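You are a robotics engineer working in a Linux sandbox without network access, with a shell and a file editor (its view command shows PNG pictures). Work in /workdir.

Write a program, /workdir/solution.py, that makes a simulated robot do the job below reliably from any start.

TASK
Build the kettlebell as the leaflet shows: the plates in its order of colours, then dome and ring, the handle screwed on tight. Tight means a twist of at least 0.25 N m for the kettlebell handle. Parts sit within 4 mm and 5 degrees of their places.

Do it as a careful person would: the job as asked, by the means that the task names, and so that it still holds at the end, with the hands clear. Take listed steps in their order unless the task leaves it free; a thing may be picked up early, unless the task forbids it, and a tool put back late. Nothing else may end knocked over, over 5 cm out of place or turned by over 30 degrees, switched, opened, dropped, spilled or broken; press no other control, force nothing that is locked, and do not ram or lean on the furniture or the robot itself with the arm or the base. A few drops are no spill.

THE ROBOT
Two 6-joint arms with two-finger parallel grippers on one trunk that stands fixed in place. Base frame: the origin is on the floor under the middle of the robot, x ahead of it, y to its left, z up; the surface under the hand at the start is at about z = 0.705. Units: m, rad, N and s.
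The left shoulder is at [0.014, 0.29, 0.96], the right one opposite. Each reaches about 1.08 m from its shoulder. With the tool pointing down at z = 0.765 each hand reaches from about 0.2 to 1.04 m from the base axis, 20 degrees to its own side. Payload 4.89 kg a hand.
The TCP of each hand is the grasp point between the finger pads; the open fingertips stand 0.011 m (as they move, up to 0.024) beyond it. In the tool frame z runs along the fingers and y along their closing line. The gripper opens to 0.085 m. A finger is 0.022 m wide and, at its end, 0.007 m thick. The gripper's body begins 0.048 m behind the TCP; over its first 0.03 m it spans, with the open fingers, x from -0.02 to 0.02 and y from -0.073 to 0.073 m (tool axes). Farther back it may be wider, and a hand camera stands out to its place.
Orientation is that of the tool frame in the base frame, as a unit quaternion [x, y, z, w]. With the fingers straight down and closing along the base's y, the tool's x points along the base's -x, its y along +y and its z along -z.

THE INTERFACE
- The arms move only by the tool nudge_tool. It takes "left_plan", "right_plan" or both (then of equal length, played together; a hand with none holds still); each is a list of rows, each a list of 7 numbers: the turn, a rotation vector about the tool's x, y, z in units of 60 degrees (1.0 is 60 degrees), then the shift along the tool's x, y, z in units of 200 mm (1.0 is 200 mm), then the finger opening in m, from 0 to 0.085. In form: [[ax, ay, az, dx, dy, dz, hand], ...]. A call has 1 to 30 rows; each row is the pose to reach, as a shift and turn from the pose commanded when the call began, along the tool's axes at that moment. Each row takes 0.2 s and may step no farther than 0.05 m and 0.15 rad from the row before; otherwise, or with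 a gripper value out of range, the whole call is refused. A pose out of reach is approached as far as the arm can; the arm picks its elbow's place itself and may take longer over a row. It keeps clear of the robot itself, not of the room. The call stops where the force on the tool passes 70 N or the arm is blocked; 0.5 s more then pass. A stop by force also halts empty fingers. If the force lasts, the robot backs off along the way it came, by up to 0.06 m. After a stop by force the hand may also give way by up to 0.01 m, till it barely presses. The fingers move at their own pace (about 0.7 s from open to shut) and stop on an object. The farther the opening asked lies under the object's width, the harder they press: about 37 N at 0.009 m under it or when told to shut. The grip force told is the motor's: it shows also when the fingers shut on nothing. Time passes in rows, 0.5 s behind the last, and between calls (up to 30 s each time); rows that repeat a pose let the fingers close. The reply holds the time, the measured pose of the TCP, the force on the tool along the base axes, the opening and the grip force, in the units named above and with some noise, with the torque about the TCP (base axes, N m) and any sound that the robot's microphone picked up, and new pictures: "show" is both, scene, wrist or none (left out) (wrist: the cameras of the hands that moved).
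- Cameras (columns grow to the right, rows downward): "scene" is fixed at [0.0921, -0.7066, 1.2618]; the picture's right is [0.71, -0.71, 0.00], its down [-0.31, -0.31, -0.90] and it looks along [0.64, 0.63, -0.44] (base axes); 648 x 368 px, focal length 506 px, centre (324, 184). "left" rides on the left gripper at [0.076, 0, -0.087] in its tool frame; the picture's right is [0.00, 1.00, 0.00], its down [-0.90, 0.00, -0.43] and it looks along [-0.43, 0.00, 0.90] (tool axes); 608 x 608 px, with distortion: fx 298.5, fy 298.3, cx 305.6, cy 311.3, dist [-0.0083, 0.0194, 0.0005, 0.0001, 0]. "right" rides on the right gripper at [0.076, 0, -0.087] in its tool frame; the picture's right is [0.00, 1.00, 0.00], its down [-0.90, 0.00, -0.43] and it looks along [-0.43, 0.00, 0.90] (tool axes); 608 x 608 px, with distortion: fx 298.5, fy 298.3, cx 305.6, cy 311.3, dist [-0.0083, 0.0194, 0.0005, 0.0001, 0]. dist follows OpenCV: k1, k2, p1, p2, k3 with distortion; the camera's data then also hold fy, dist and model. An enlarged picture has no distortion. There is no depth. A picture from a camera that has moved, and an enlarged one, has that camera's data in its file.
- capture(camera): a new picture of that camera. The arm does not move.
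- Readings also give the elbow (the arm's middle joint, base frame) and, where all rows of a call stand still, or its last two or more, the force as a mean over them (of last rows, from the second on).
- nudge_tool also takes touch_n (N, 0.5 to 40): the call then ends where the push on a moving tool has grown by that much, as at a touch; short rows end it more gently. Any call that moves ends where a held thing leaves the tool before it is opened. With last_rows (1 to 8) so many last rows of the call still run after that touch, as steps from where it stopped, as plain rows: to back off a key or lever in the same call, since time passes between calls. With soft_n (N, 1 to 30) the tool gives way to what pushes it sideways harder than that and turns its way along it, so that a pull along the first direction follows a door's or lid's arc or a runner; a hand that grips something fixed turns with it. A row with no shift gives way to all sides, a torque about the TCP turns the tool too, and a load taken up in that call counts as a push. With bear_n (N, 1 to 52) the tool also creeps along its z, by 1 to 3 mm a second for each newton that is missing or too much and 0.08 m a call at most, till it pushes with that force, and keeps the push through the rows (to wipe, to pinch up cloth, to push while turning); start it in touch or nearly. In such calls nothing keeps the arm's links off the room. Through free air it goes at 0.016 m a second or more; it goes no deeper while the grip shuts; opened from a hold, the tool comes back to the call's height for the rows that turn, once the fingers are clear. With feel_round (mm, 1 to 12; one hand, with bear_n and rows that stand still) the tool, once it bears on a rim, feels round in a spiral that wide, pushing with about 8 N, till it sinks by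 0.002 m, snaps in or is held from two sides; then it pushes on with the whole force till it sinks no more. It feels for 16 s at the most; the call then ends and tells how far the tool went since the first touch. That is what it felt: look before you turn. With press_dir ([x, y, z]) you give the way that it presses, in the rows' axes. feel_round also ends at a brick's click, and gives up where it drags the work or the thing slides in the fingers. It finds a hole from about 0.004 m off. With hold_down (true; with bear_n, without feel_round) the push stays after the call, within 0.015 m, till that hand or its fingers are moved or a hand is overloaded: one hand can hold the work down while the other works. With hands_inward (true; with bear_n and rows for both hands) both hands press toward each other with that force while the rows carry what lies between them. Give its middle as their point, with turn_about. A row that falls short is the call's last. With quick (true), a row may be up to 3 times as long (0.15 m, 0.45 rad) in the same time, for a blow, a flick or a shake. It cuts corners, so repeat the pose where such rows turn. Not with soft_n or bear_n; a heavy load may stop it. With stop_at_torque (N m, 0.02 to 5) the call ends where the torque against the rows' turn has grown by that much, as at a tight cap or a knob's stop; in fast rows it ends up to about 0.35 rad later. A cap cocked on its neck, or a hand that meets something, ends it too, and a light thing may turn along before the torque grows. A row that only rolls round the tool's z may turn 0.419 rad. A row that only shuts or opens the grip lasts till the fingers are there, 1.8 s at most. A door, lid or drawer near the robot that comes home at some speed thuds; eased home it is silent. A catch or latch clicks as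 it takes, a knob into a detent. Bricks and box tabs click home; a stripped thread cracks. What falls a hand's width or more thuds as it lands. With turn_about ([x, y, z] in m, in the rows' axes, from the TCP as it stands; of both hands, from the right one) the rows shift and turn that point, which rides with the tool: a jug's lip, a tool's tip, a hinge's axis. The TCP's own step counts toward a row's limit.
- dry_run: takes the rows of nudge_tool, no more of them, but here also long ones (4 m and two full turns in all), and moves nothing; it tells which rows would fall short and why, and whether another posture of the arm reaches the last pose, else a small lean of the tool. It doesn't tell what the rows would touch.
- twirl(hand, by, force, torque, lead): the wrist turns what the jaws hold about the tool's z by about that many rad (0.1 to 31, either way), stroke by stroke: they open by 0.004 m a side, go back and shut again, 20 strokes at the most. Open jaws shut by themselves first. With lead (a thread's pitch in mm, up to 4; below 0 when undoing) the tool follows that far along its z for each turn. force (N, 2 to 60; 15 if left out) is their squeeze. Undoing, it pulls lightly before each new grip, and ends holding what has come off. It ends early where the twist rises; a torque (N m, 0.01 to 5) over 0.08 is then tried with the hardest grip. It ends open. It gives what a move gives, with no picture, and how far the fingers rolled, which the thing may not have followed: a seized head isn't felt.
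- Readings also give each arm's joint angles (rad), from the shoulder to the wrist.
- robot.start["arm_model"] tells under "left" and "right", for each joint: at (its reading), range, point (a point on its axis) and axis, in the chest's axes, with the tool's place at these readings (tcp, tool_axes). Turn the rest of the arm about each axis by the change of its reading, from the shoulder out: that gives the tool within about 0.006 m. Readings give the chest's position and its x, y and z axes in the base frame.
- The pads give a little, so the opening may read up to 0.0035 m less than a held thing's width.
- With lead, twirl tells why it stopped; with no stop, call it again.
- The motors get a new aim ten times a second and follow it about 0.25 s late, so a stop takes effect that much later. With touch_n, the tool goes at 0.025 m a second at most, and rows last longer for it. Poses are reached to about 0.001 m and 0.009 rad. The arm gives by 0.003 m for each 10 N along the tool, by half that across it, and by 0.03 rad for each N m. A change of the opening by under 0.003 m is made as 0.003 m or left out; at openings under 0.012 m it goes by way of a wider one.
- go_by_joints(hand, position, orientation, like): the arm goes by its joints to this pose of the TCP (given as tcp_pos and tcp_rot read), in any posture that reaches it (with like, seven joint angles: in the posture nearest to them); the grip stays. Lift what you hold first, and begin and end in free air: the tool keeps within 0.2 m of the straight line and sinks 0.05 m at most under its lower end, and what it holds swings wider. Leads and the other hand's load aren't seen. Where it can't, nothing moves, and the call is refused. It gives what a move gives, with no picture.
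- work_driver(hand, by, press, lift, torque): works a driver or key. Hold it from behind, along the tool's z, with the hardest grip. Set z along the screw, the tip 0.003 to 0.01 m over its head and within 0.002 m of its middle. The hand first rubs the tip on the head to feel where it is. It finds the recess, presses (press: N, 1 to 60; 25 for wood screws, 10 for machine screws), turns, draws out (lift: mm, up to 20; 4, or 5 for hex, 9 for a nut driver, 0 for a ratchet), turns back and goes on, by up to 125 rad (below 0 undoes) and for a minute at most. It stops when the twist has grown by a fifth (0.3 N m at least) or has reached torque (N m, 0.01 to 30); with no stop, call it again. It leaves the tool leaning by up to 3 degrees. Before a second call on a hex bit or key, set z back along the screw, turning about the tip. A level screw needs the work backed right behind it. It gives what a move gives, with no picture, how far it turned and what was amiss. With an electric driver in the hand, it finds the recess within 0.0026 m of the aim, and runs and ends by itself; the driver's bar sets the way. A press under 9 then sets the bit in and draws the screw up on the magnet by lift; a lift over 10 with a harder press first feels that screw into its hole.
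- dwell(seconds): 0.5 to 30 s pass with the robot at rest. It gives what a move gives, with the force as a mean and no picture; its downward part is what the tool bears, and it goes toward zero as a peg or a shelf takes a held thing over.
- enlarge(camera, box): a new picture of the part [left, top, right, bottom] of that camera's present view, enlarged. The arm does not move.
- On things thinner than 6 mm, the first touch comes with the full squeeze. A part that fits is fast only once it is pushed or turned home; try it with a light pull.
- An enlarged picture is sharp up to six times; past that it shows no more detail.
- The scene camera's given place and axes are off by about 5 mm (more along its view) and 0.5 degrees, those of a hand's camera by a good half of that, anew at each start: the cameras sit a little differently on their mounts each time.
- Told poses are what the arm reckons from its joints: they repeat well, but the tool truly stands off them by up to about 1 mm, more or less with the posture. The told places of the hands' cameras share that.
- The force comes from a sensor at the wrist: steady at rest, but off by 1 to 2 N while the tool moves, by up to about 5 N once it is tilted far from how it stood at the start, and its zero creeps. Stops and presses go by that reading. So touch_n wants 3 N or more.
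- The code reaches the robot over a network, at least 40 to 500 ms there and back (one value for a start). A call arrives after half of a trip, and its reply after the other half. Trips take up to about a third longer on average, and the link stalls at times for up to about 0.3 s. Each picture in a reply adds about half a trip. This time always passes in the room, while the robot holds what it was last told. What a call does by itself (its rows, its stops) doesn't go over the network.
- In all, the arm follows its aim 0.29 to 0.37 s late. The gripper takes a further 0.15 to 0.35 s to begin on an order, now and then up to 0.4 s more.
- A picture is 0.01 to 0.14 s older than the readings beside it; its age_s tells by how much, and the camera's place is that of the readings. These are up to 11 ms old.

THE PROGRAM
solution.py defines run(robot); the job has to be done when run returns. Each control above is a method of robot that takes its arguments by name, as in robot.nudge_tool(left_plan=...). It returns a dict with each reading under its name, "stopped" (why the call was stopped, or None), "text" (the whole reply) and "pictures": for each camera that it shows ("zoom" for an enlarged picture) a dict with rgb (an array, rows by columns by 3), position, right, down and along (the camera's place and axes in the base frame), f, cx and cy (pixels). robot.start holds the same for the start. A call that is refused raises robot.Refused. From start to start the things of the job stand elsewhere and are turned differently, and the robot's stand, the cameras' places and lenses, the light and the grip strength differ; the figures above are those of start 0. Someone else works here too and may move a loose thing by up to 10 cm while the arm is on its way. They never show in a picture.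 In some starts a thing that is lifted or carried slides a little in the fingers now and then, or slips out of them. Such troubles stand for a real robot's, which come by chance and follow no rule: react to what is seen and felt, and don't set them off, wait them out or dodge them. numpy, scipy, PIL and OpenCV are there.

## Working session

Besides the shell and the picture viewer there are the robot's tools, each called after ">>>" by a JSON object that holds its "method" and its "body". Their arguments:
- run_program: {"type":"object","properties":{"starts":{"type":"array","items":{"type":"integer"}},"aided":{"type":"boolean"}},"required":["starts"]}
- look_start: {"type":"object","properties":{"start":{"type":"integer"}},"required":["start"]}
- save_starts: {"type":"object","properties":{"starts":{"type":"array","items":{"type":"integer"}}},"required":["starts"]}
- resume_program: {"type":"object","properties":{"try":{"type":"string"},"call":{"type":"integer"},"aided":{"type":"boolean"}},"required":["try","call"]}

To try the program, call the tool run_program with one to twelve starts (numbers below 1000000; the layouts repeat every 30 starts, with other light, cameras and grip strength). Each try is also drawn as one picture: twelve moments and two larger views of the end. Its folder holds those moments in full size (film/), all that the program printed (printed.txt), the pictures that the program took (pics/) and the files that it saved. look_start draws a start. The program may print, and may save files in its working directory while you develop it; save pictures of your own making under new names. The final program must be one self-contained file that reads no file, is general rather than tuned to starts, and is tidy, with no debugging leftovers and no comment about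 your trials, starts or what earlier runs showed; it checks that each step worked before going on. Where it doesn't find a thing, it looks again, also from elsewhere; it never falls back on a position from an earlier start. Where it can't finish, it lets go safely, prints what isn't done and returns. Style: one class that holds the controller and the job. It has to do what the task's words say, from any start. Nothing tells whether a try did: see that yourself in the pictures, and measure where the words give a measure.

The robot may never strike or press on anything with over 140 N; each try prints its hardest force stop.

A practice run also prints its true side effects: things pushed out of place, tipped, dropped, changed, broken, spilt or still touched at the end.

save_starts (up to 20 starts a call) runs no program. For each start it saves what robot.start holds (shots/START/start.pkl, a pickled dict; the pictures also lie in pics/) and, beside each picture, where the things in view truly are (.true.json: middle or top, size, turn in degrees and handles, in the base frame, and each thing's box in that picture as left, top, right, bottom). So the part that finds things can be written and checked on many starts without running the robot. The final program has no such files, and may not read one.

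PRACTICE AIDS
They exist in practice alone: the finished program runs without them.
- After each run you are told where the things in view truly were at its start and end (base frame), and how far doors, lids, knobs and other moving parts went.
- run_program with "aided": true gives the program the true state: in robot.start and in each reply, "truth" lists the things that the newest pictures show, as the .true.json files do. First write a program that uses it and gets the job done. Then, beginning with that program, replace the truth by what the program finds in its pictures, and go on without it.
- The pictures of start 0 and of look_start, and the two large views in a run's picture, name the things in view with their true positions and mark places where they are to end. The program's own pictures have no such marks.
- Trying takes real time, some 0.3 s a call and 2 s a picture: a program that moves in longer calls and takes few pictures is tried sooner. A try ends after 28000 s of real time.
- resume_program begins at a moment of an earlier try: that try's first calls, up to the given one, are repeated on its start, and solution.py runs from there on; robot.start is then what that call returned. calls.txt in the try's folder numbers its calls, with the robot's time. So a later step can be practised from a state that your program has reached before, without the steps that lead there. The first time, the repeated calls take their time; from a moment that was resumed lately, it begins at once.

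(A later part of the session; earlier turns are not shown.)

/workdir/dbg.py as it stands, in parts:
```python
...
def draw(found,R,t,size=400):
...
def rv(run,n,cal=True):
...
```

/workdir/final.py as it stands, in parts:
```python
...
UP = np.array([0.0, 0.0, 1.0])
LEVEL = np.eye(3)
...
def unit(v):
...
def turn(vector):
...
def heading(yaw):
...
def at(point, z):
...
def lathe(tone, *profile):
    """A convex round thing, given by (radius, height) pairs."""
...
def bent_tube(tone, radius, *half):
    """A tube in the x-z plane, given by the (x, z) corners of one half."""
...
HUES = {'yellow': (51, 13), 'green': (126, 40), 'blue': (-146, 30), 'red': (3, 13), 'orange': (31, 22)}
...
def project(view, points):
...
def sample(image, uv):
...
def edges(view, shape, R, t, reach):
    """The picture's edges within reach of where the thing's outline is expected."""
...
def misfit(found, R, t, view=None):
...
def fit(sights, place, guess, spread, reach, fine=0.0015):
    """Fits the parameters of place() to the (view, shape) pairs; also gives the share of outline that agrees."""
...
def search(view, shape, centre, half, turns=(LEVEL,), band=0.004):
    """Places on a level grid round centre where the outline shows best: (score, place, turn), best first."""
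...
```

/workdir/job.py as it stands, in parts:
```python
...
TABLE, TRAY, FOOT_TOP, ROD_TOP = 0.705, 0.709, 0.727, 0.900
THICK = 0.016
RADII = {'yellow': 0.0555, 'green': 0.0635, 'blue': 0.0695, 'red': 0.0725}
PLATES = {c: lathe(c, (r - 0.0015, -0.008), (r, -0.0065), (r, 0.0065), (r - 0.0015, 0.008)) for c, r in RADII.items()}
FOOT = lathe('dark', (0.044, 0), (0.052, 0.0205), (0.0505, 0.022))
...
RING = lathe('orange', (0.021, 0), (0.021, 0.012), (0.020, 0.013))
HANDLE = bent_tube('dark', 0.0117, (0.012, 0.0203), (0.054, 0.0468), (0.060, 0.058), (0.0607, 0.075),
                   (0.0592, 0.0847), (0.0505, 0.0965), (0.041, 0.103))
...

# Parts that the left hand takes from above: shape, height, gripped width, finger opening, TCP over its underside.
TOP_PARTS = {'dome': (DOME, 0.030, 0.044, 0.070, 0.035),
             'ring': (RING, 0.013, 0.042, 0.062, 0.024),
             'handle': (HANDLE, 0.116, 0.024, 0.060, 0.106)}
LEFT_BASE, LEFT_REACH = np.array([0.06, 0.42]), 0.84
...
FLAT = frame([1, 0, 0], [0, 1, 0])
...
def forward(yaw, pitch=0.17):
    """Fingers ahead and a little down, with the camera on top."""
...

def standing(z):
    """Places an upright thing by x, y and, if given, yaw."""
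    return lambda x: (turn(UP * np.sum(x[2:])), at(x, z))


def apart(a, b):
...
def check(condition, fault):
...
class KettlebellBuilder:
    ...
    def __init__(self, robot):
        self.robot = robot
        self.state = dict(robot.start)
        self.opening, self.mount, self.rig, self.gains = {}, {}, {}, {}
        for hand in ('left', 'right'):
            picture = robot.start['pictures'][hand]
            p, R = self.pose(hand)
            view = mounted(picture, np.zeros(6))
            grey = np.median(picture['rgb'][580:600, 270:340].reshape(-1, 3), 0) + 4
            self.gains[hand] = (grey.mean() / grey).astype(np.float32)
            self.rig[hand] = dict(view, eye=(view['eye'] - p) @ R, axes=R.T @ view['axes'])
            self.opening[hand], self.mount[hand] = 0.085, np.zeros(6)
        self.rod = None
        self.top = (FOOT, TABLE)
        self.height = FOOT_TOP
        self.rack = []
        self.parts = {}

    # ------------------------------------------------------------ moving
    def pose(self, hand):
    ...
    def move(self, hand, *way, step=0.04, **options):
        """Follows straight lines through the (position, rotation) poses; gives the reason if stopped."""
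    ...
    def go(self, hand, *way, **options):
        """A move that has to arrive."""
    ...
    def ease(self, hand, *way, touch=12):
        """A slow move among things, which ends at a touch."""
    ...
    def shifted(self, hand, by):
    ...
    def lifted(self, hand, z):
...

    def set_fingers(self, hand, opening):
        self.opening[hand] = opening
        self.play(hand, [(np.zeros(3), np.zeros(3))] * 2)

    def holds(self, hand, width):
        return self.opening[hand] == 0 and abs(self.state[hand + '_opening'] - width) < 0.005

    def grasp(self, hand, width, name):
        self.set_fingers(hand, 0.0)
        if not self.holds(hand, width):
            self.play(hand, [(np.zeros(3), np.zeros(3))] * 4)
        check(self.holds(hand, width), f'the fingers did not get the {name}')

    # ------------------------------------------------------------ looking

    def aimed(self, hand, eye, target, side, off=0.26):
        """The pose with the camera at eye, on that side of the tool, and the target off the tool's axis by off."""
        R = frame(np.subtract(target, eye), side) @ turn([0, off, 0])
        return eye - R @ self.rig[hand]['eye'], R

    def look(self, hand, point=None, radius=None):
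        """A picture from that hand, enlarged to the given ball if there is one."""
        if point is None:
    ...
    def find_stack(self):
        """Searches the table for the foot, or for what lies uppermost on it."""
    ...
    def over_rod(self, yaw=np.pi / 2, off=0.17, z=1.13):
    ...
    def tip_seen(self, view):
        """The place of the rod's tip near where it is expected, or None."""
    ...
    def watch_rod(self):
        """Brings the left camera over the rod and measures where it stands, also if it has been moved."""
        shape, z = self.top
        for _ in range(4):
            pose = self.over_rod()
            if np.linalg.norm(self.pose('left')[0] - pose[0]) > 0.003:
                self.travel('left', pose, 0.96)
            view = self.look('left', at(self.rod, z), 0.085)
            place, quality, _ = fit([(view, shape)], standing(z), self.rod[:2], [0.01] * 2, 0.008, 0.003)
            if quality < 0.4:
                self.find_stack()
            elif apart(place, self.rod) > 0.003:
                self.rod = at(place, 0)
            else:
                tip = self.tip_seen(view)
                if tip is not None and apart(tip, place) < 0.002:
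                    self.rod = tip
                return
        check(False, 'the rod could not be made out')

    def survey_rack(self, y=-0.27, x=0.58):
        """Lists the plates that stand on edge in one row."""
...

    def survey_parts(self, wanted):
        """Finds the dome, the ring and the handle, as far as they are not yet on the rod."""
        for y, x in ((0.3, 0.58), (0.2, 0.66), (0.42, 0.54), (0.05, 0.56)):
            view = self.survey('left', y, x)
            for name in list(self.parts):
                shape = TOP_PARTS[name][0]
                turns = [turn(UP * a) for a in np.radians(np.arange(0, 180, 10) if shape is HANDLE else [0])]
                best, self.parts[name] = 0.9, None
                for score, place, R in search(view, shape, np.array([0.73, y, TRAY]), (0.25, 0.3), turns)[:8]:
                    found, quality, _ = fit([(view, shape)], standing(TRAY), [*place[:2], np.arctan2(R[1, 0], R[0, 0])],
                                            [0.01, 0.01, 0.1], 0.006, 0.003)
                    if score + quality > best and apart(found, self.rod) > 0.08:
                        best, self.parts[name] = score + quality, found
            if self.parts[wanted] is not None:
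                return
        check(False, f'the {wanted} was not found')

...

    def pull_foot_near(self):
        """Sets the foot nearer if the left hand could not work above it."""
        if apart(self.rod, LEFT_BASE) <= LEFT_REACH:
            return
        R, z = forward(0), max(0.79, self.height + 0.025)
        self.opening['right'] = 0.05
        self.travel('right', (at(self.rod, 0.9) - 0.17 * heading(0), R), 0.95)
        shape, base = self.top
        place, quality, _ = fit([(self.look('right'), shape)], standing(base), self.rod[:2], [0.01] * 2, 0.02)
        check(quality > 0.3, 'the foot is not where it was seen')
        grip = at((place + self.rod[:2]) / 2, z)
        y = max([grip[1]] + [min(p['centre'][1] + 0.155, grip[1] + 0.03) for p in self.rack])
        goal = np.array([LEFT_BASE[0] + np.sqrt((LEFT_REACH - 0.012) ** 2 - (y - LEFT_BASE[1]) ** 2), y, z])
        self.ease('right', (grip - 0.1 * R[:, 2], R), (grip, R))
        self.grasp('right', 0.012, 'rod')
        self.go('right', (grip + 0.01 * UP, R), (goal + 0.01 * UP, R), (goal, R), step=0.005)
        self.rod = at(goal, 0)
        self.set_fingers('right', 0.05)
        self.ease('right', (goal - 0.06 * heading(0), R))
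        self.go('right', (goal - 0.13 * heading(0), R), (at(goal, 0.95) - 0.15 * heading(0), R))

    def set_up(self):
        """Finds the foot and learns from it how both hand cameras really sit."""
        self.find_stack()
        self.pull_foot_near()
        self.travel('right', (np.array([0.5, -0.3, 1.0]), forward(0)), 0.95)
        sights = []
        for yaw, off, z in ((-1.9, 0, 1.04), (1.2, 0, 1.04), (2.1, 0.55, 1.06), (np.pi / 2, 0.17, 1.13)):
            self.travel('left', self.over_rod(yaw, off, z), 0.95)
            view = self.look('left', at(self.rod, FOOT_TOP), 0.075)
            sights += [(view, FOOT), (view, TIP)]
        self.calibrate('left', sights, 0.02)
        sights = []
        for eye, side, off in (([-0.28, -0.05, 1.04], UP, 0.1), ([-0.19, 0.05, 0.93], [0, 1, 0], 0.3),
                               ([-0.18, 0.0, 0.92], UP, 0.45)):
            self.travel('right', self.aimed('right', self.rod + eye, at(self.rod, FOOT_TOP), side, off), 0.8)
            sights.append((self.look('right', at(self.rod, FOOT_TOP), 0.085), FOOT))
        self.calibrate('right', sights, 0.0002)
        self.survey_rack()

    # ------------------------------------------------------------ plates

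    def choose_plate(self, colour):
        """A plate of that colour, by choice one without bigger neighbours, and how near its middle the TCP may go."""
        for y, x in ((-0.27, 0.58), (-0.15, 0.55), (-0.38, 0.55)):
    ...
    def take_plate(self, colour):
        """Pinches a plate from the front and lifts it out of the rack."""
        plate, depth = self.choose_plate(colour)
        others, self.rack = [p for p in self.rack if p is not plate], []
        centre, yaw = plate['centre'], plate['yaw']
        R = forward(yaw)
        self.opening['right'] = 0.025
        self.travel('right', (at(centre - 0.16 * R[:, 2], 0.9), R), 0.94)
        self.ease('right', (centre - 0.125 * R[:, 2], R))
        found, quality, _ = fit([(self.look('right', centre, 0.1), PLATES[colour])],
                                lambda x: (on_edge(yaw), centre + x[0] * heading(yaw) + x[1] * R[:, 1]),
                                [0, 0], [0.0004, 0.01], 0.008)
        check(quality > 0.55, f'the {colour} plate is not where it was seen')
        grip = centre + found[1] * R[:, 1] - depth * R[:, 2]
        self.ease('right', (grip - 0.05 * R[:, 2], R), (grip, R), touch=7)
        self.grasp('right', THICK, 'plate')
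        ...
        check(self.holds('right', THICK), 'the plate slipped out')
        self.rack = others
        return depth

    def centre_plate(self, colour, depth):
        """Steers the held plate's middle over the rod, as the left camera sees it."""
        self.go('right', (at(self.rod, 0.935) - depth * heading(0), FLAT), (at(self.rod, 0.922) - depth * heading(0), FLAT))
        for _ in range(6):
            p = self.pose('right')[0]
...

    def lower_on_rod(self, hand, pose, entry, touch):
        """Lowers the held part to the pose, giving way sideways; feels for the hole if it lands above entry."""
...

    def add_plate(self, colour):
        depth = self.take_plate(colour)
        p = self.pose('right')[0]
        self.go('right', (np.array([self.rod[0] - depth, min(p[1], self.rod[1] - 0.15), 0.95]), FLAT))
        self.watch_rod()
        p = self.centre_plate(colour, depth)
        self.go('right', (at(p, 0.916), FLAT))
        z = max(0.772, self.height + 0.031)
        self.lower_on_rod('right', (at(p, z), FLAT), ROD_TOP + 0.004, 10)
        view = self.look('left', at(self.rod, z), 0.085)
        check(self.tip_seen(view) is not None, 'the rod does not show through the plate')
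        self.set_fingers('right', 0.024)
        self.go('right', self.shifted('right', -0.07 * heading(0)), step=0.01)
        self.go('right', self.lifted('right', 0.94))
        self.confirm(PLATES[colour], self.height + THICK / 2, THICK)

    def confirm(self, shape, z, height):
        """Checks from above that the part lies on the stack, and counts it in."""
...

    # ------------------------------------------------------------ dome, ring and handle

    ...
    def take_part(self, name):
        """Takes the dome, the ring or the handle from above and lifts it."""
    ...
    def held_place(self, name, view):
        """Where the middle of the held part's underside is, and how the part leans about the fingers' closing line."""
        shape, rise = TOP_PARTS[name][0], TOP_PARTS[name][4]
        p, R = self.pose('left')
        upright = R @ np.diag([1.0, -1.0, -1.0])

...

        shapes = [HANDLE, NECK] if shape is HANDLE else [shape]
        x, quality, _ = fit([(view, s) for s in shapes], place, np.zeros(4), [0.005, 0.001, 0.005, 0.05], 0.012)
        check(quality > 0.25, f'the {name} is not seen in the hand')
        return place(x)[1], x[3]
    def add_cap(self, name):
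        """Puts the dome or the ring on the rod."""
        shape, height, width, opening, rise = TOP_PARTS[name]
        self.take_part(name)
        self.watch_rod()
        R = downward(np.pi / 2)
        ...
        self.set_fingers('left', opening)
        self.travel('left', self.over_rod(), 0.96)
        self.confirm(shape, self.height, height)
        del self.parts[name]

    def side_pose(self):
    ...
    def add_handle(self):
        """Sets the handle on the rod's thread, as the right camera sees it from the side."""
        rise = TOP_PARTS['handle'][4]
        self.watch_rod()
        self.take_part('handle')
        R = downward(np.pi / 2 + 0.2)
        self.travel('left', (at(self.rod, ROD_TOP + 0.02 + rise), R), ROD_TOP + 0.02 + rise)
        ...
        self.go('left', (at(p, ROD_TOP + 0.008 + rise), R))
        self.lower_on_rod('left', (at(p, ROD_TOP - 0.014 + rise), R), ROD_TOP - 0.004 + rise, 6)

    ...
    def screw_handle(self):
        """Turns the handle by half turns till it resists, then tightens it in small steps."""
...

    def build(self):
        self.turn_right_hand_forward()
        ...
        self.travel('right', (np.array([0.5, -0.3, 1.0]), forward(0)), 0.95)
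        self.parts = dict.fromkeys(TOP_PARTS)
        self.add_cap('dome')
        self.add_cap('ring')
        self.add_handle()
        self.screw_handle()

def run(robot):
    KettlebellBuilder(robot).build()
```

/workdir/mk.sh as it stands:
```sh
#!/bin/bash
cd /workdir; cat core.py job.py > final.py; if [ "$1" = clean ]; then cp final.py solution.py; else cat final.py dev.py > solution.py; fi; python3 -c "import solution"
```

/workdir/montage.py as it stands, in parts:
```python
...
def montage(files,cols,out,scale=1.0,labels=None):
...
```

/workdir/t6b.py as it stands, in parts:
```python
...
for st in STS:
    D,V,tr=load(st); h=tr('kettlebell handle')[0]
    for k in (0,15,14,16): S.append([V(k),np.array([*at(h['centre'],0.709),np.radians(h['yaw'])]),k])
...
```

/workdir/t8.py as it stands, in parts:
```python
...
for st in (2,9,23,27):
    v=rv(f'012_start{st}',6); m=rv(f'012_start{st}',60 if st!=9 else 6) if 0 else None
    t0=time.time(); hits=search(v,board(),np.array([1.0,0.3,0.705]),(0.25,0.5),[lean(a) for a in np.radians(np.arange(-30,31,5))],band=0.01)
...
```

View /workdir/tmp/a.png

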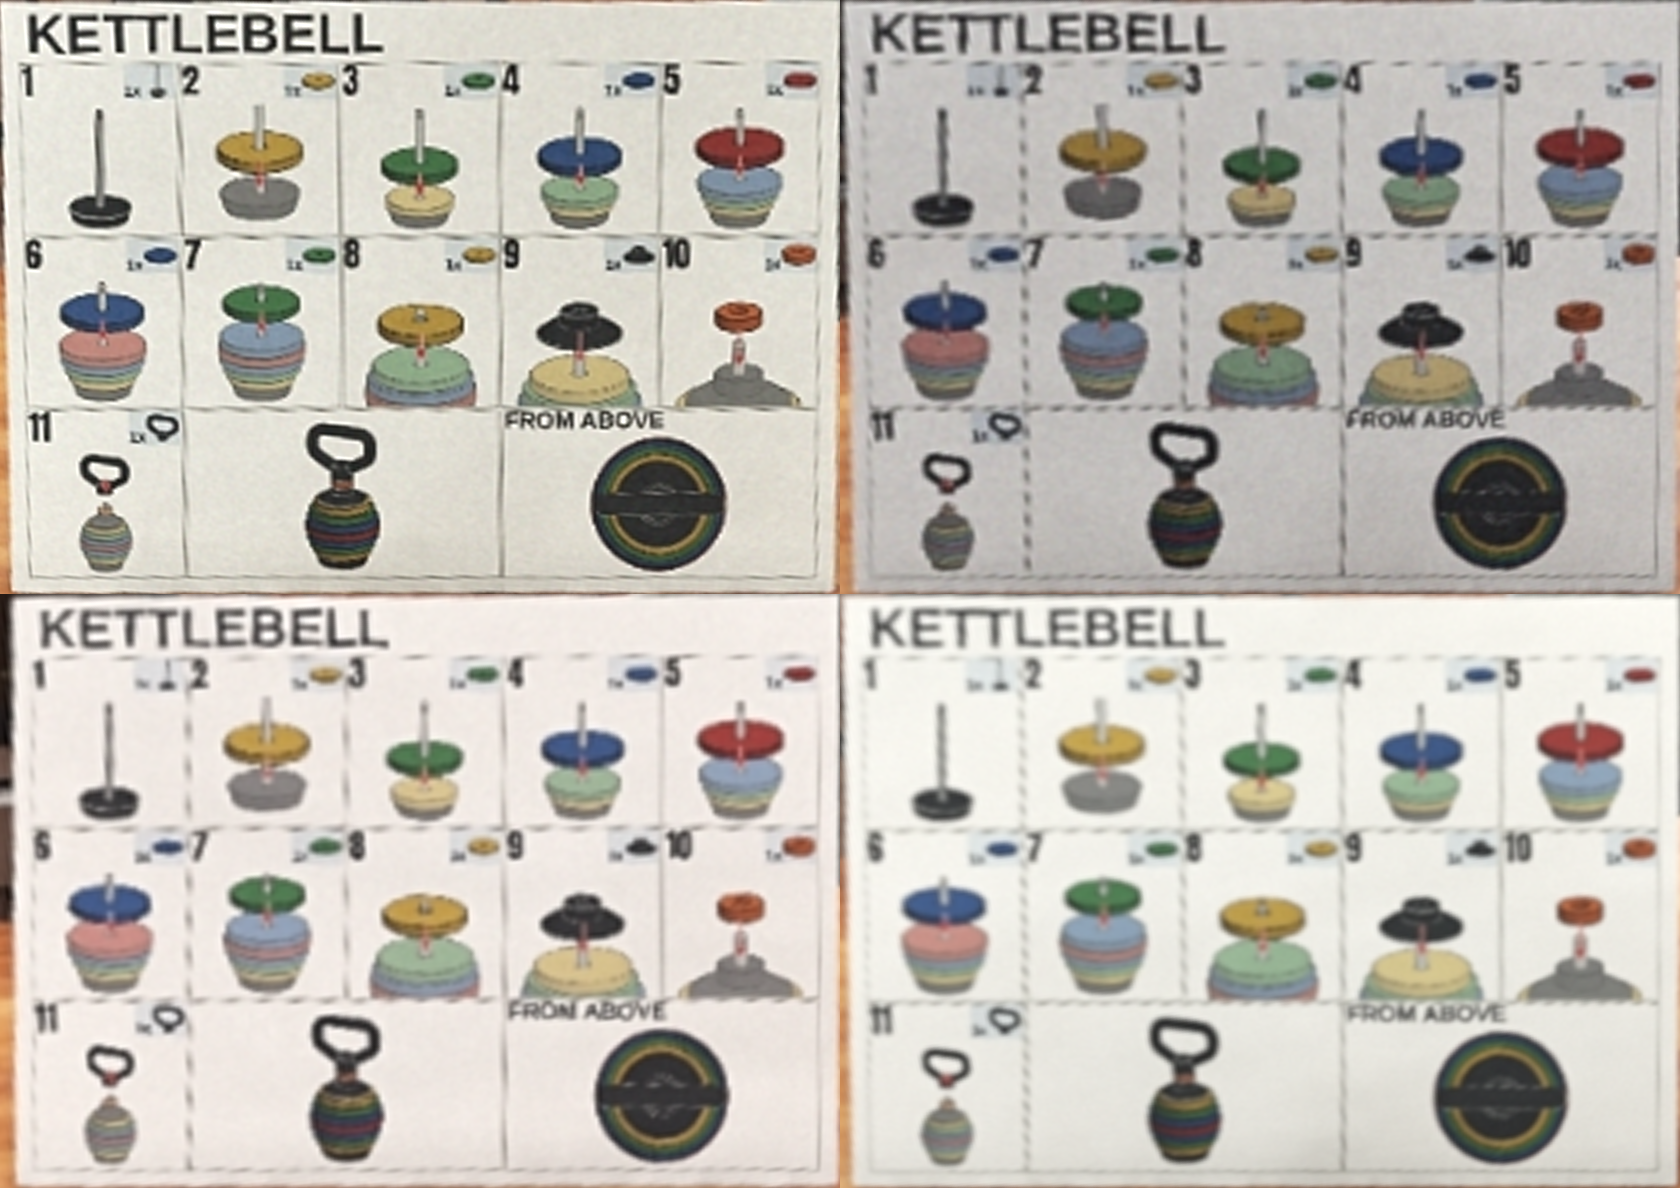

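```bash
cd /workdir && cat > t9.py <<'E'
from dbg import *
import final as F
def corners(p): return [tuple(c) for c in p[1:].reshape(-1,2)]
def mk(p): return bent_tube('dark',p[0],*corners(p))
p=np.array([0.012,0.013,0.0205,0.054,0.046,0.0605,0.055,0.062,0.066,0.0615,0.078,0.058,0.089,0.051,0.098,0.041,0.1035])
S=[]
for st,n in ((2,216),(23,223),(27,217)):
    v=rv(f'012_start{st}',n); h=[t for t in v['truth'] if 'kettlebell handle' in t['name']][0]
    S.append([v,np.array([*(np.array(h['centre'])-[0,0,0.058]),np.radians(h['yaw']),0])])
pl=lambda x:(turn(UP*x[3])@turn([0,x[4],0]),x[:3])
def rays(v,uv): return unit(np.column_stack([(uv[:,0]-v['cx'])/v['f'],(uv[:,1]-v['cy'])/v['f'],np.ones(len(uv))])@v['axes'].T)
for it,reach in enumerate((0.004,0.003,0.002,0.0015,0.0015)):
    E=[]
    for v,x0 in S:
        x,q,f=fit([(v,mk(p))],pl,x0,[0.00003,0.001,0.0003,0.001,0.01],reach,reach)
        R,t=pl(x); e=f[0]; m=e['weight']>0.6; E.append(((v['eye']-t)@R,rays(v,e['uv'][m])@R,q,f,R,t)); 
        if it==4: print((x-x0)*1000)
    def cost(p):
        sp=mk(p)['spine']; out=[]
        for o,r,*_ in E:
            d=sp-o; out.append(np.sqrt(np.maximum((d*d).sum(1)[None]-(r@d.T)**2,0)).min(1)-p[0])
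        return np.concatenate(out)/0.0005
    p=least_squares(cost,p,loss='cauchy',x_scale=0.001).x; print(p,np.mean([e[2] for e in E]))
print(np.round(corners(p),4).tolist())
ims=[]
for (v,x0),e in zip(S,E):
    R,t=e[4:]; ims+=draw(e[3]+[edges(v,F.NECK,R,t,0.002)],R,t,560)
RIM=lathe('dark',(0.0475,0),(0.0475,0.003)); HOLE=lathe('dark',(0.0068,0.030))
for st,n in ((2,178),(23,185),(27,179)):
    v=rv(f'012_start{st}',n); h=[t for t in v['truth'] if 'dome' in t['name']][0]; P,R=v['pose']; U=R@np.diag([1.,-1,-1])
    def place(x):
        Q=U@turn([0,x[3],0]); return Q,P+U@x[:3]-0.035*Q[:,2]
    for sh in ([F.DOME],[RIM,HOLE],[F.DOME,HOLE]):
        x,q,f=fit([(v,s) for s in sh],place,np.zeros(4),[0.005,0.001,0.005,0.05],0.012); print(st,x,round(q,2),(place(x)[1]+[0,0,0.015]-h['centre'])*1000,[round(float((abs(misfit(e,*place(x)))<0.0007).mean()),2) for e in f])
    ims+=draw(f,*place(x),560)
montage(ims,3,'tmp/a.png')
E
python3 t9.py
```

```text
[0.0115 0.0152 0.0214 0.0569 0.0487 0.0593 0.0594 0.0613 0.0595 0.0603 0.083  0.0534 0.0946 0.0566 0.0917 0.0425 0.1007] 0.47307268
[0.0113 0.0179 0.0243 0.0552 0.0471 0.0581 0.0627 0.0609 0.0591 0.0606 0.082  0.0534 0.0934 0.0548 0.0929 0.0416 0.1004] 0.6443801
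[0.0113 0.0206 0.0257 0.0554 0.0474 0.0588 0.0635 0.0607 0.0587 0.0604 0.0817 0.0534 0.0937 0.0516 0.0953 0.0407 0.1002] 0.6511862
[0.0113 0.0219 0.0263 0.0551 0.0472 0.0594 0.0642 0.0607 0.0589 0.0598 0.0818 0.0578 0.0872 0.0524 0.0944 0.0414 0.1001] 0.60103804
[  0.0131  -0.3759  -1.1272   0.2255 -15.118 ]
[ 0.0002  1.4972 -1.785   0.1125 -8.4534]
[-0.0204 -0.5562 -0.3996 -0.0428 -2.7359]
[0.0113 0.0224 0.0265 0.0545 0.0468 0.059  0.061  0.0602 0.0576 0.0603 0.0797 0.0552 0.0914 0.0476 0.0973 0.0389 0.1   ] 0.6039333
[[0.0224, 0.0265], [0.0545, 0.0468], [0.059, 0.061], [0.0602, 0.0576], [0.0603, 0.0797], [0.0552, 0.0914], [0.0476, 0.0973], [0.0389, 0.1]]
2 [-0.001   0.     -0.0013 -0.037 ] 0.74 [ 0.7956 -1.3967 -0.3697] [0.74]
2 [0.0004 0.     0.0001 0.0087] 0.86 [ 0.7623 -1.1955  1.0333] [0.73, 1.0]
2 [ 0.0001  0.     -0.0002 -0.0014] 0.83 [ 0.7568 -1.2496  0.7325] [0.68, 1.0]
23 [-0.0019 -0.0009 -0.0012 -0.0568] 0.76 [-0.8187 -1.5495 -0.6391] [0.81]
23 [-0.0005 -0.001   0.     -0.0071] 0.85 [-0.8742 -1.2384  0.5409] [0.73, 1.0]
23 [-0.0014 -0.001  -0.0009 -0.0388] 0.89 [-0.8776 -1.42   -0.37  ] [0.77, 1.0]
27 [-0.0021 -0.0001 -0.0006 -0.0526] 0.71 [-0.062  -1.5143 -0.563 ] [0.72]
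27 [-0.0013 -0.0002  0.     -0.0254] 0.83 [-0.1751 -1.3374  0.0459] [0.74, 1.0]
27 [-0.002  -0.0003 -0.0007 -0.0495] 0.84 [-0.2304 -1.4525 -0.7011] [0.72, 1.0]
```

View /workdir/tmp/a.png

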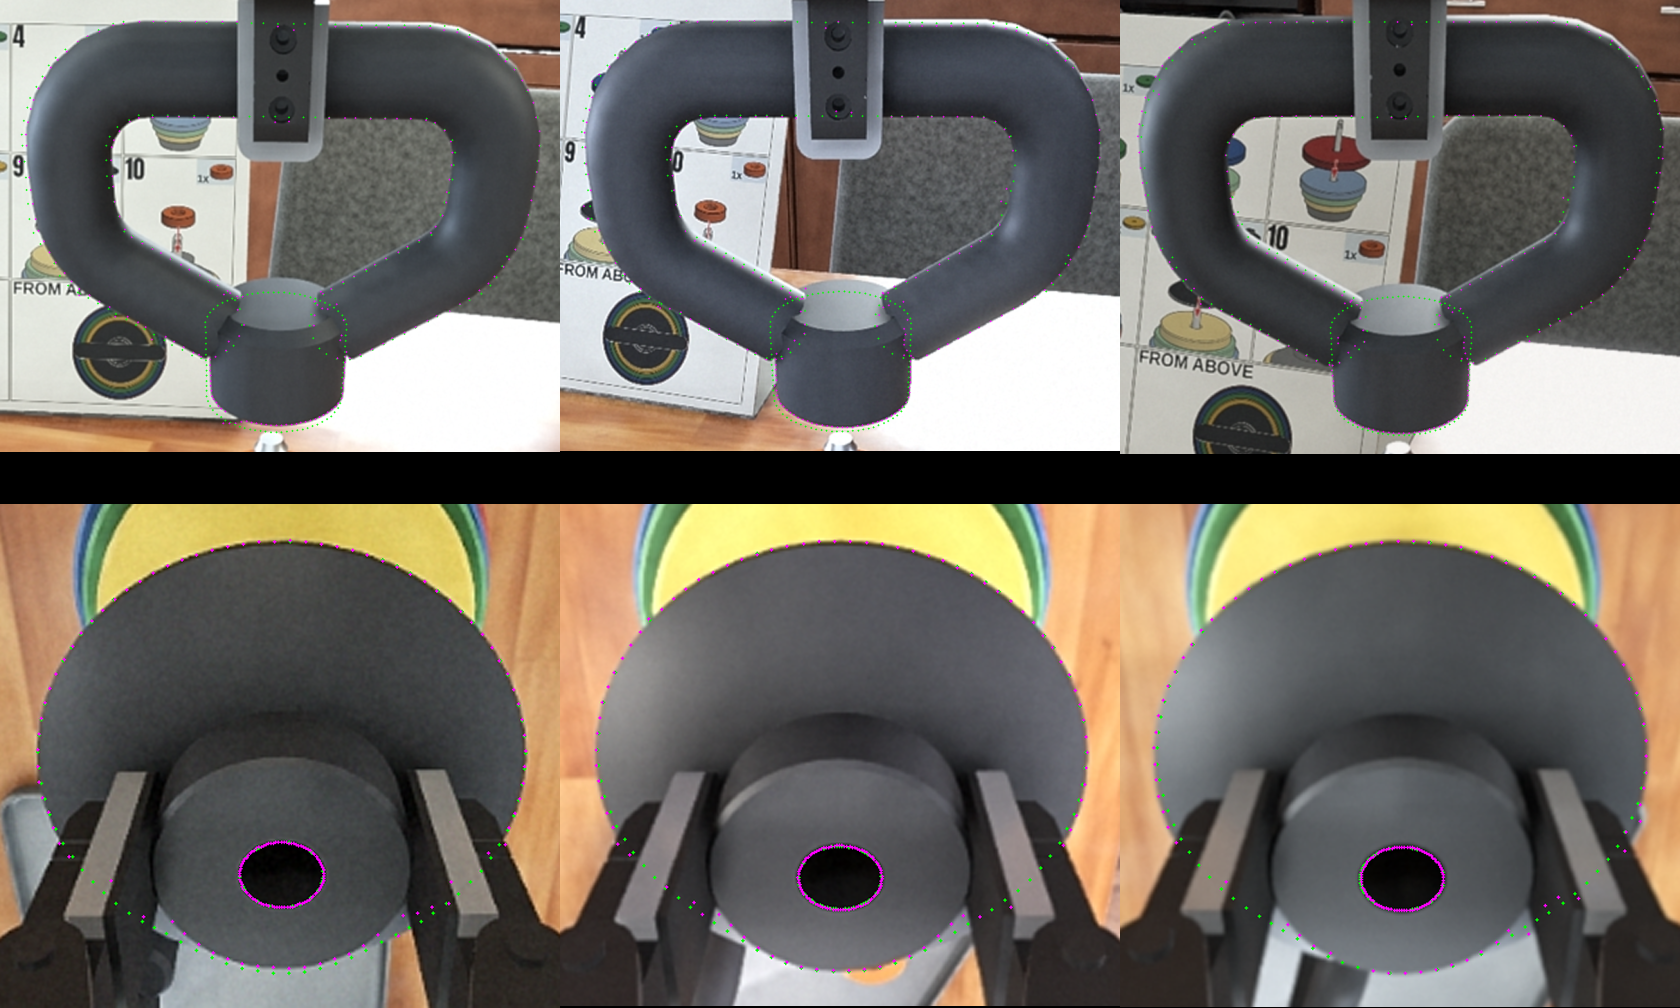

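```bash
cd /workdir && python3 - <<'E'
s=open('job.py').read()
def rep(a,b,n=1):
    global s
    assert s.count(a)==n,(a,s.count(a)); s=s.replace(a,b)
def between(a,b,new):
    global s
    i=s.index(a); j=s.index(b,i); s=s[:i]+new+s[j:]
between("HANDLE = bent_tube","# Parts that the left",'''HANDLE = bent_tube('dark', 0.0115, (0.018, 0.024), (0.0545, 0.0468), (0.060, 0.058), (0.0605, 0.078),
                   (0.0555, 0.0912), (0.048, 0.098), (0.039, 0.101))
NECK = lathe('dark', (0.021, 0), (0.021, 0.026))
DOME_RIM, DOME_HOLE = lathe('dark', (0.0475, 0), (0.0475, 0.003)), lathe('dark', (0.0068, 0.030))
SHEET = (0.42, 0.306)
LEAFLET = {'tone': 'paper', 'cloud': np.array([(0, y * SHEET[0], z * SHEET[1]) for y in (-0.5, 0.5) for z in (0, 1)])}

''')
rep('''def standing(z):''','''def propped(yaw, lean=0.52):
    return turn(UP * yaw) @ turn([0, lean, 0])


def standing(z):''')
rep('''        self.parts = {}
''','''        self.parts = dict.fromkeys(TOP_PARTS)
        self.order = []
        self.depth = 0.055
''')
between("    def pull_foot_near","    def set_up",'''    def read_leaflet(self):
        """Reads the plates' colours from the part shown in the corner of each of the steps 2 to 8."""
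        for y in (0.3, 0.12, 0.45):
            self.travel('left', self.aimed('left', np.array([0.62, y, 1.2]), [1.05, y, 0.85], -UP), 1.0)
            view = self.look('left')
            _, place, R = search(view, LEAFLET, np.array([1.0, y, TABLE]), (0.25, 0.5),
                                 [propped(a) for a in np.radians(np.arange(-35, 36, 5))], band=0.01)[0]
            x, quality, _ = fit([(view, LEAFLET)], lambda p: (propped(*p[3:]), p[:3]),
                                [*place, np.arctan2(-R[0, 1], R[1, 1]), 0.52], [0.02] * 3 + [0.1] * 2, 0.02, 0.004)
            R = propped(*x[3:])
            view = self.look('left', x[:3] + R[:, 2] * SHEET[1] / 2, 0.25)

            def patch(across, down, half):
                a, b = np.meshgrid(np.linspace(-half, half, 25), np.linspace(-half, half, 25))
                points = np.stack([0 * a, (0.5 - across) * SHEET[0] + a, (1 - down) * SHEET[1] + b], -1)
                uv = project(view, points @ R.T + x[:3])
                return np.nan_to_num([sample(view['rgb'][..., c].astype(float), uv).ravel() for c in range(3)])

            paper, order = np.median(patch(0.5, 0.5, 0.13), axis=1, keepdims=True) + 1, []
            for step in range(1, 8):
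                r, g, b = patch(0.19 + 0.191 * (step % 5), 0.135 + 0.293 * (step // 5), 0.012) / paper
                chroma = r - (g + b) / 2 + 0.866j * (g - b)
                strongest = chroma[np.argsort(-abs(chroma))[:40]].mean()
                off = {c: abs(np.angle(strongest * np.exp(-1j * np.radians(HUES[c][0])))) for c in RADII}
                order += [min(off, key=off.get)] if abs(strongest) > 0.15 else []
            if quality > 0.4 and len(order) == 7:
                self.order = order
                print('The leaflet shows:', ', '.join(order))
                return
        check(False, 'the leaflet could not be read')

    def crowding(self, spot, margin):
        """By how much a foot at that spot would be too far for the left hand or too near other things."""
        lacks = [apart(spot, LEFT_BASE) - LEFT_REACH + margin / 2]
        for plate in self.rack:
            offset = spot - plate['centre']
            lacks += [0.128 + margin - abs(offset @ heading(plate['yaw'] + np.pi / 2)), -offset[0] - 0.15 + margin]
        lacks += [(0.16 if name == 'handle' else 0.12) + margin - apart(spot, x)
                  for name, x in self.parts.items() if x is not None]
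        return max(lacks + [0])

    def make_room(self):
        """Shifts the foot, by as little as will do, if the hands could not work round it where it stands."""
        if self.crowding(self.rod, 0) == 0:
            return
        steps = np.arange(-0.2, 0.2, 0.004)
        goal = min((self.rod + [x, y, 0] for x in steps for y in steps),
                   key=lambda spot: 10 * self.crowding(spot, 0.024) + apart(spot, self.rod))
        R, z = forward(0), np.clip(self.height + 0.025, 0.79, 0.893)
        self.opening['right'] = 0.04
        self.travel('right', (at(self.rod, 0.93) - 0.17 * heading(0), R), 0.95)
        shape, base = self.top
        place, quality, _ = fit([(self.look('right'), shape)], standing(base), self.rod[:2], [0.01] * 2, 0.015)
        check(quality > 0.3, 'the foot is not where it was seen')
        grip, goal = at((place + self.rod[:2]) / 2, z), at(goal, z)
        self.ease('right', (grip - 0.09 * R[:, 2], R), (grip, R), touch=6)
        self.grasp('right', 0.012, 'rod')
        self.go('right', (grip + 0.008 * UP, R), (goal + 0.008 * UP, R), (goal, R), step=0.005)
        check(self.holds('right', 0.012), 'the rod slipped out')
        self.rod = at(goal, 0)
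        self.set_fingers('right', 0.04)
        self.ease('right', (goal - 0.06 * heading(0), R))
        self.go('right', (goal - 0.13 * heading(0), R), (at(goal, 0.95) - 0.15 * heading(0), R))

''')
rep('''        self.find_stack()
        self.pull_foot_near()
        self.travel('right', (np.array([0.5, -0.3, 1.0]), forward(0)), 0.95)
''','''        self.survey_rack()
        self.find_stack()
        self.survey_parts()
        self.make_room()
        self.park_right()
''')
rep('''            view = self.look('left', at(self.rod, FOOT_TOP), 0.075)
''','''            view = self.look('left', at(self.rod, FOOT_TOP), 0.075)
            check(search(view, FOOT, at(self.rod, TABLE), (0.016, 0.016))[0][0] > 0.6, 'the foot has moved')
''')
rep('''    def survey_parts(self, wanted):''','''    def survey_parts(self, wanted=None):''')
rep('''            if self.parts[wanted] is not None:''','''            if wanted is None or self.parts[wanted] is not None:''')
rep('''    def set_fingers(self''','''    def park_right(self):
        self.travel('right', (np.array([0.5, -0.3, 1.0]), forward(0)), 0.95)

    def set_fingers(self''')
rep('''    # ------------------------------------------------------------ looking
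''','''    def back_off(self):
        """Brings both hands up into free air, with whatever part they still hold."""
        for hand in ('left', 'right'):
            if self.opening[hand] == 0 and self.state[hand + '_opening'] < 0.0135:
                self.set_fingers(hand, 0.025)
            p, R = self.pose(hand)
            if hand == 'right' and self.opening[hand] > 0 and p[2] < 0.93:
                self.move(hand, (p - 0.07 * unit(at(R[:, 2], 0)), R), step=0.01)
            self.move(hand, self.lifted(hand, 0.95 if hand == 'right' else 1.02), step=0.015)

    # ------------------------------------------------------------ looking
''')
rep('''        plate, depth = self.choose_plate(colour)
''','''        plate, self.depth = self.choose_plate(colour)
''')
rep("grip = centre + found[1] * R[:, 1] - depth * R[:, 2]","grip = centre + found[1] * R[:, 1] - self.depth * R[:, 2]")
rep('''        self.rack = others
        return depth
''','''        self.rack = others
''')
rep('''    def centre_plate(self, colour, depth):''','''    def centre_plate(self, colour):''')
rep('''        self.go('right', (at(self.rod, 0.935) - depth * heading(0), FLAT), (at(self.rod, 0.922) - depth * heading(0), FLAT))
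''','''        self.go('right', *[(at(self.rod, z) - self.depth * heading(0), FLAT) for z in (0.935, 0.922)])
''')
between("    def add_plate(self","    # ------------------------------------------------------------ dome",'''    def add_plate(self, colour):
        if not self.holds('right', THICK):
            self.make_room()
            self.take_plate(colour)
        y = min(self.pose('right')[0][1], self.rod[1] - 0.15)
        self.go('right', (np.array([self.rod[0] - self.depth, y, 0.95]), FLAT))
        self.watch_rod()
        p = self.centre_plate(colour)
        self.go('right', (at(p, 0.916), FLAT))
        z = max(0.772, self.height + 0.031)
        self.lower_on_rod('right', (at(p, z), FLAT), ROD_TOP + 0.004, 10)
        check(self.tip_seen(self.look('left', at(self.rod, z), 0.085)) is not None, 'the rod is not through the plate')
        self.set_fingers('right', 0.024)
        self.go('right', self.shifted('right', -0.07 * heading(0)), step=0.01)
        self.go('right', self.lifted('right', 0.94))

''')
rep('''        shapes = [HANDLE, NECK] if shape is HANDLE else [shape]
        x, quality, _ = fit([(view, s) for s in shapes], place, np.zeros(4), [0.005, 0.001, 0.005, 0.05], 0.012)
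''','''        shapes = {'handle': [HANDLE, NECK], 'dome': [DOME_RIM, DOME_HOLE], 'ring': [RING]}[name]
        spread = [0.005, 0.0001 if name == 'handle' else 0.001, 0.005, 0.05]
        x, quality, _ = fit([(view, s) for s in shapes], place, np.zeros(4), spread, 0.012)
''')
rep('''        shape, rise = TOP_PARTS[name][0], TOP_PARTS[name][4]
        p, R = self.pose('left')
''','''        rise = TOP_PARTS[name][4]
        p, R = self.pose('left')
''')
rep('''        shape, height, width, opening, rise = TOP_PARTS[name]
        self.take_part(name)
''','''        _, _, width, opening, rise = TOP_PARTS[name]
        if not self.holds('left', width):
            self.make_room()
            self.park_right()
            self.take_part(name)
''')
rep('''        self.travel('left', self.over_rod(), 0.96)
        self.confirm(shape, self.height, height)
        del self.parts[name]
''','')
rep('''        rise = TOP_PARTS['handle'][4]
        self.watch_rod()
        self.take_part('handle')
''','''        _, _, width, _, rise = TOP_PARTS['handle']
        if not self.holds('left', width):
            self.watch_rod()
            self.make_room()
            self.take_part('handle')
''')
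rep("ROD_TOP - 0.014 + rise","ROD_TOP - 0.016 + rise")
between("    def build(self):","def run(robot)",'''    def attempt(self, what, step, *args, done=None):
        """Runs a step till it has worked; done, if given, checks that from the outside."""
        for _ in range(5):
            try:
                step(*args)
                if done is None:
                    return
            except (RuntimeError, self.robot.Refused) as fault:
                print(f'Trouble with {what}: {fault}.')
                self.back_off()
            if done is not None and done():
                return
        check(False, f'{what} is not done')

    def seated(self, hand, shape, z, height):
        """Checks from above that the part lies on the stack, and then counts it in."""
        if self.opening[hand] == 0:
            return False
        if np.linalg.norm(self.pose('left')[0] - self.over_rod()[0]) > 0.003:
            self.travel('left', self.over_rod(), 0.96)
        view = self.look('left', at(self.rod, z), 0.085)
        found, quality, _ = fit([(view, shape)], lambda x: (LEVEL, x), at(self.rod, z), [0.005, 0.005, 0.02], 0.005, 0.002)
        if quality < 0.4 or apart(found, self.rod) > 0.004 or abs(found[2] - z) > 0.012:
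            return False
        self.top, self.height = (shape, z), self.height + height
        return True

    def build(self):
        self.attempt('turning the right hand', self.turn_right_hand_forward)
        self.attempt('reading the leaflet', self.read_leaflet)
        self.attempt('finding the foot', self.set_up)
        for colour in self.order:
            self.attempt(f'the {colour} plate', self.add_plate, colour,
                         done=lambda: self.seated('right', PLATES[colour], self.height + THICK / 2, THICK))
        for name in ('dome', 'ring'):
            shape, height = TOP_PARTS[name][:2]
            self.attempt(f'the {name}', self.add_cap, name, done=lambda: self.seated('left', shape, self.height, height))
            del self.parts[name]
        self.attempt('the handle', self.add_handle)
        self.screw_handle()


''')
open('job.py','w').write(s)
E
./mk.sh && cat > t10.py <<'E'
from dbg import *
import final as F
class Fake(F.KettlebellBuilder):
    def __init__(s,v): s.v=v
    def travel(s,*a): pass
    def aimed(s,*a): pass
    def look(s,*a): return s.v
for st in (2,9,23,27): Fake(rv(f'012_start{st}',6)).read_leaflet()
E
python3 t10.py
```

```text
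Traceback (most recent call last):
  File "/workdir/t10.py", line 8, in <module>
    for st in (2,9,23,27): Fake(rv(f'012_start{st}',6)).read_leaflet()
                           ~~~~~~~~~~~~~~~~~~~~~~~~~~~~~~~~~~~~~~~~~^^
  File "/workdir/final.py", line 546, in read_leaflet
    check(False, 'the leaflet could not be read')
    ~~~~~^^^^^^^^^^^^^^^^^^^^^^^^^^^^^^^^^^^^^^^^
  File "/workdir/final.py", line 265, in check
    raise RuntimeError(fault)
RuntimeError: the leaflet could not be read
```

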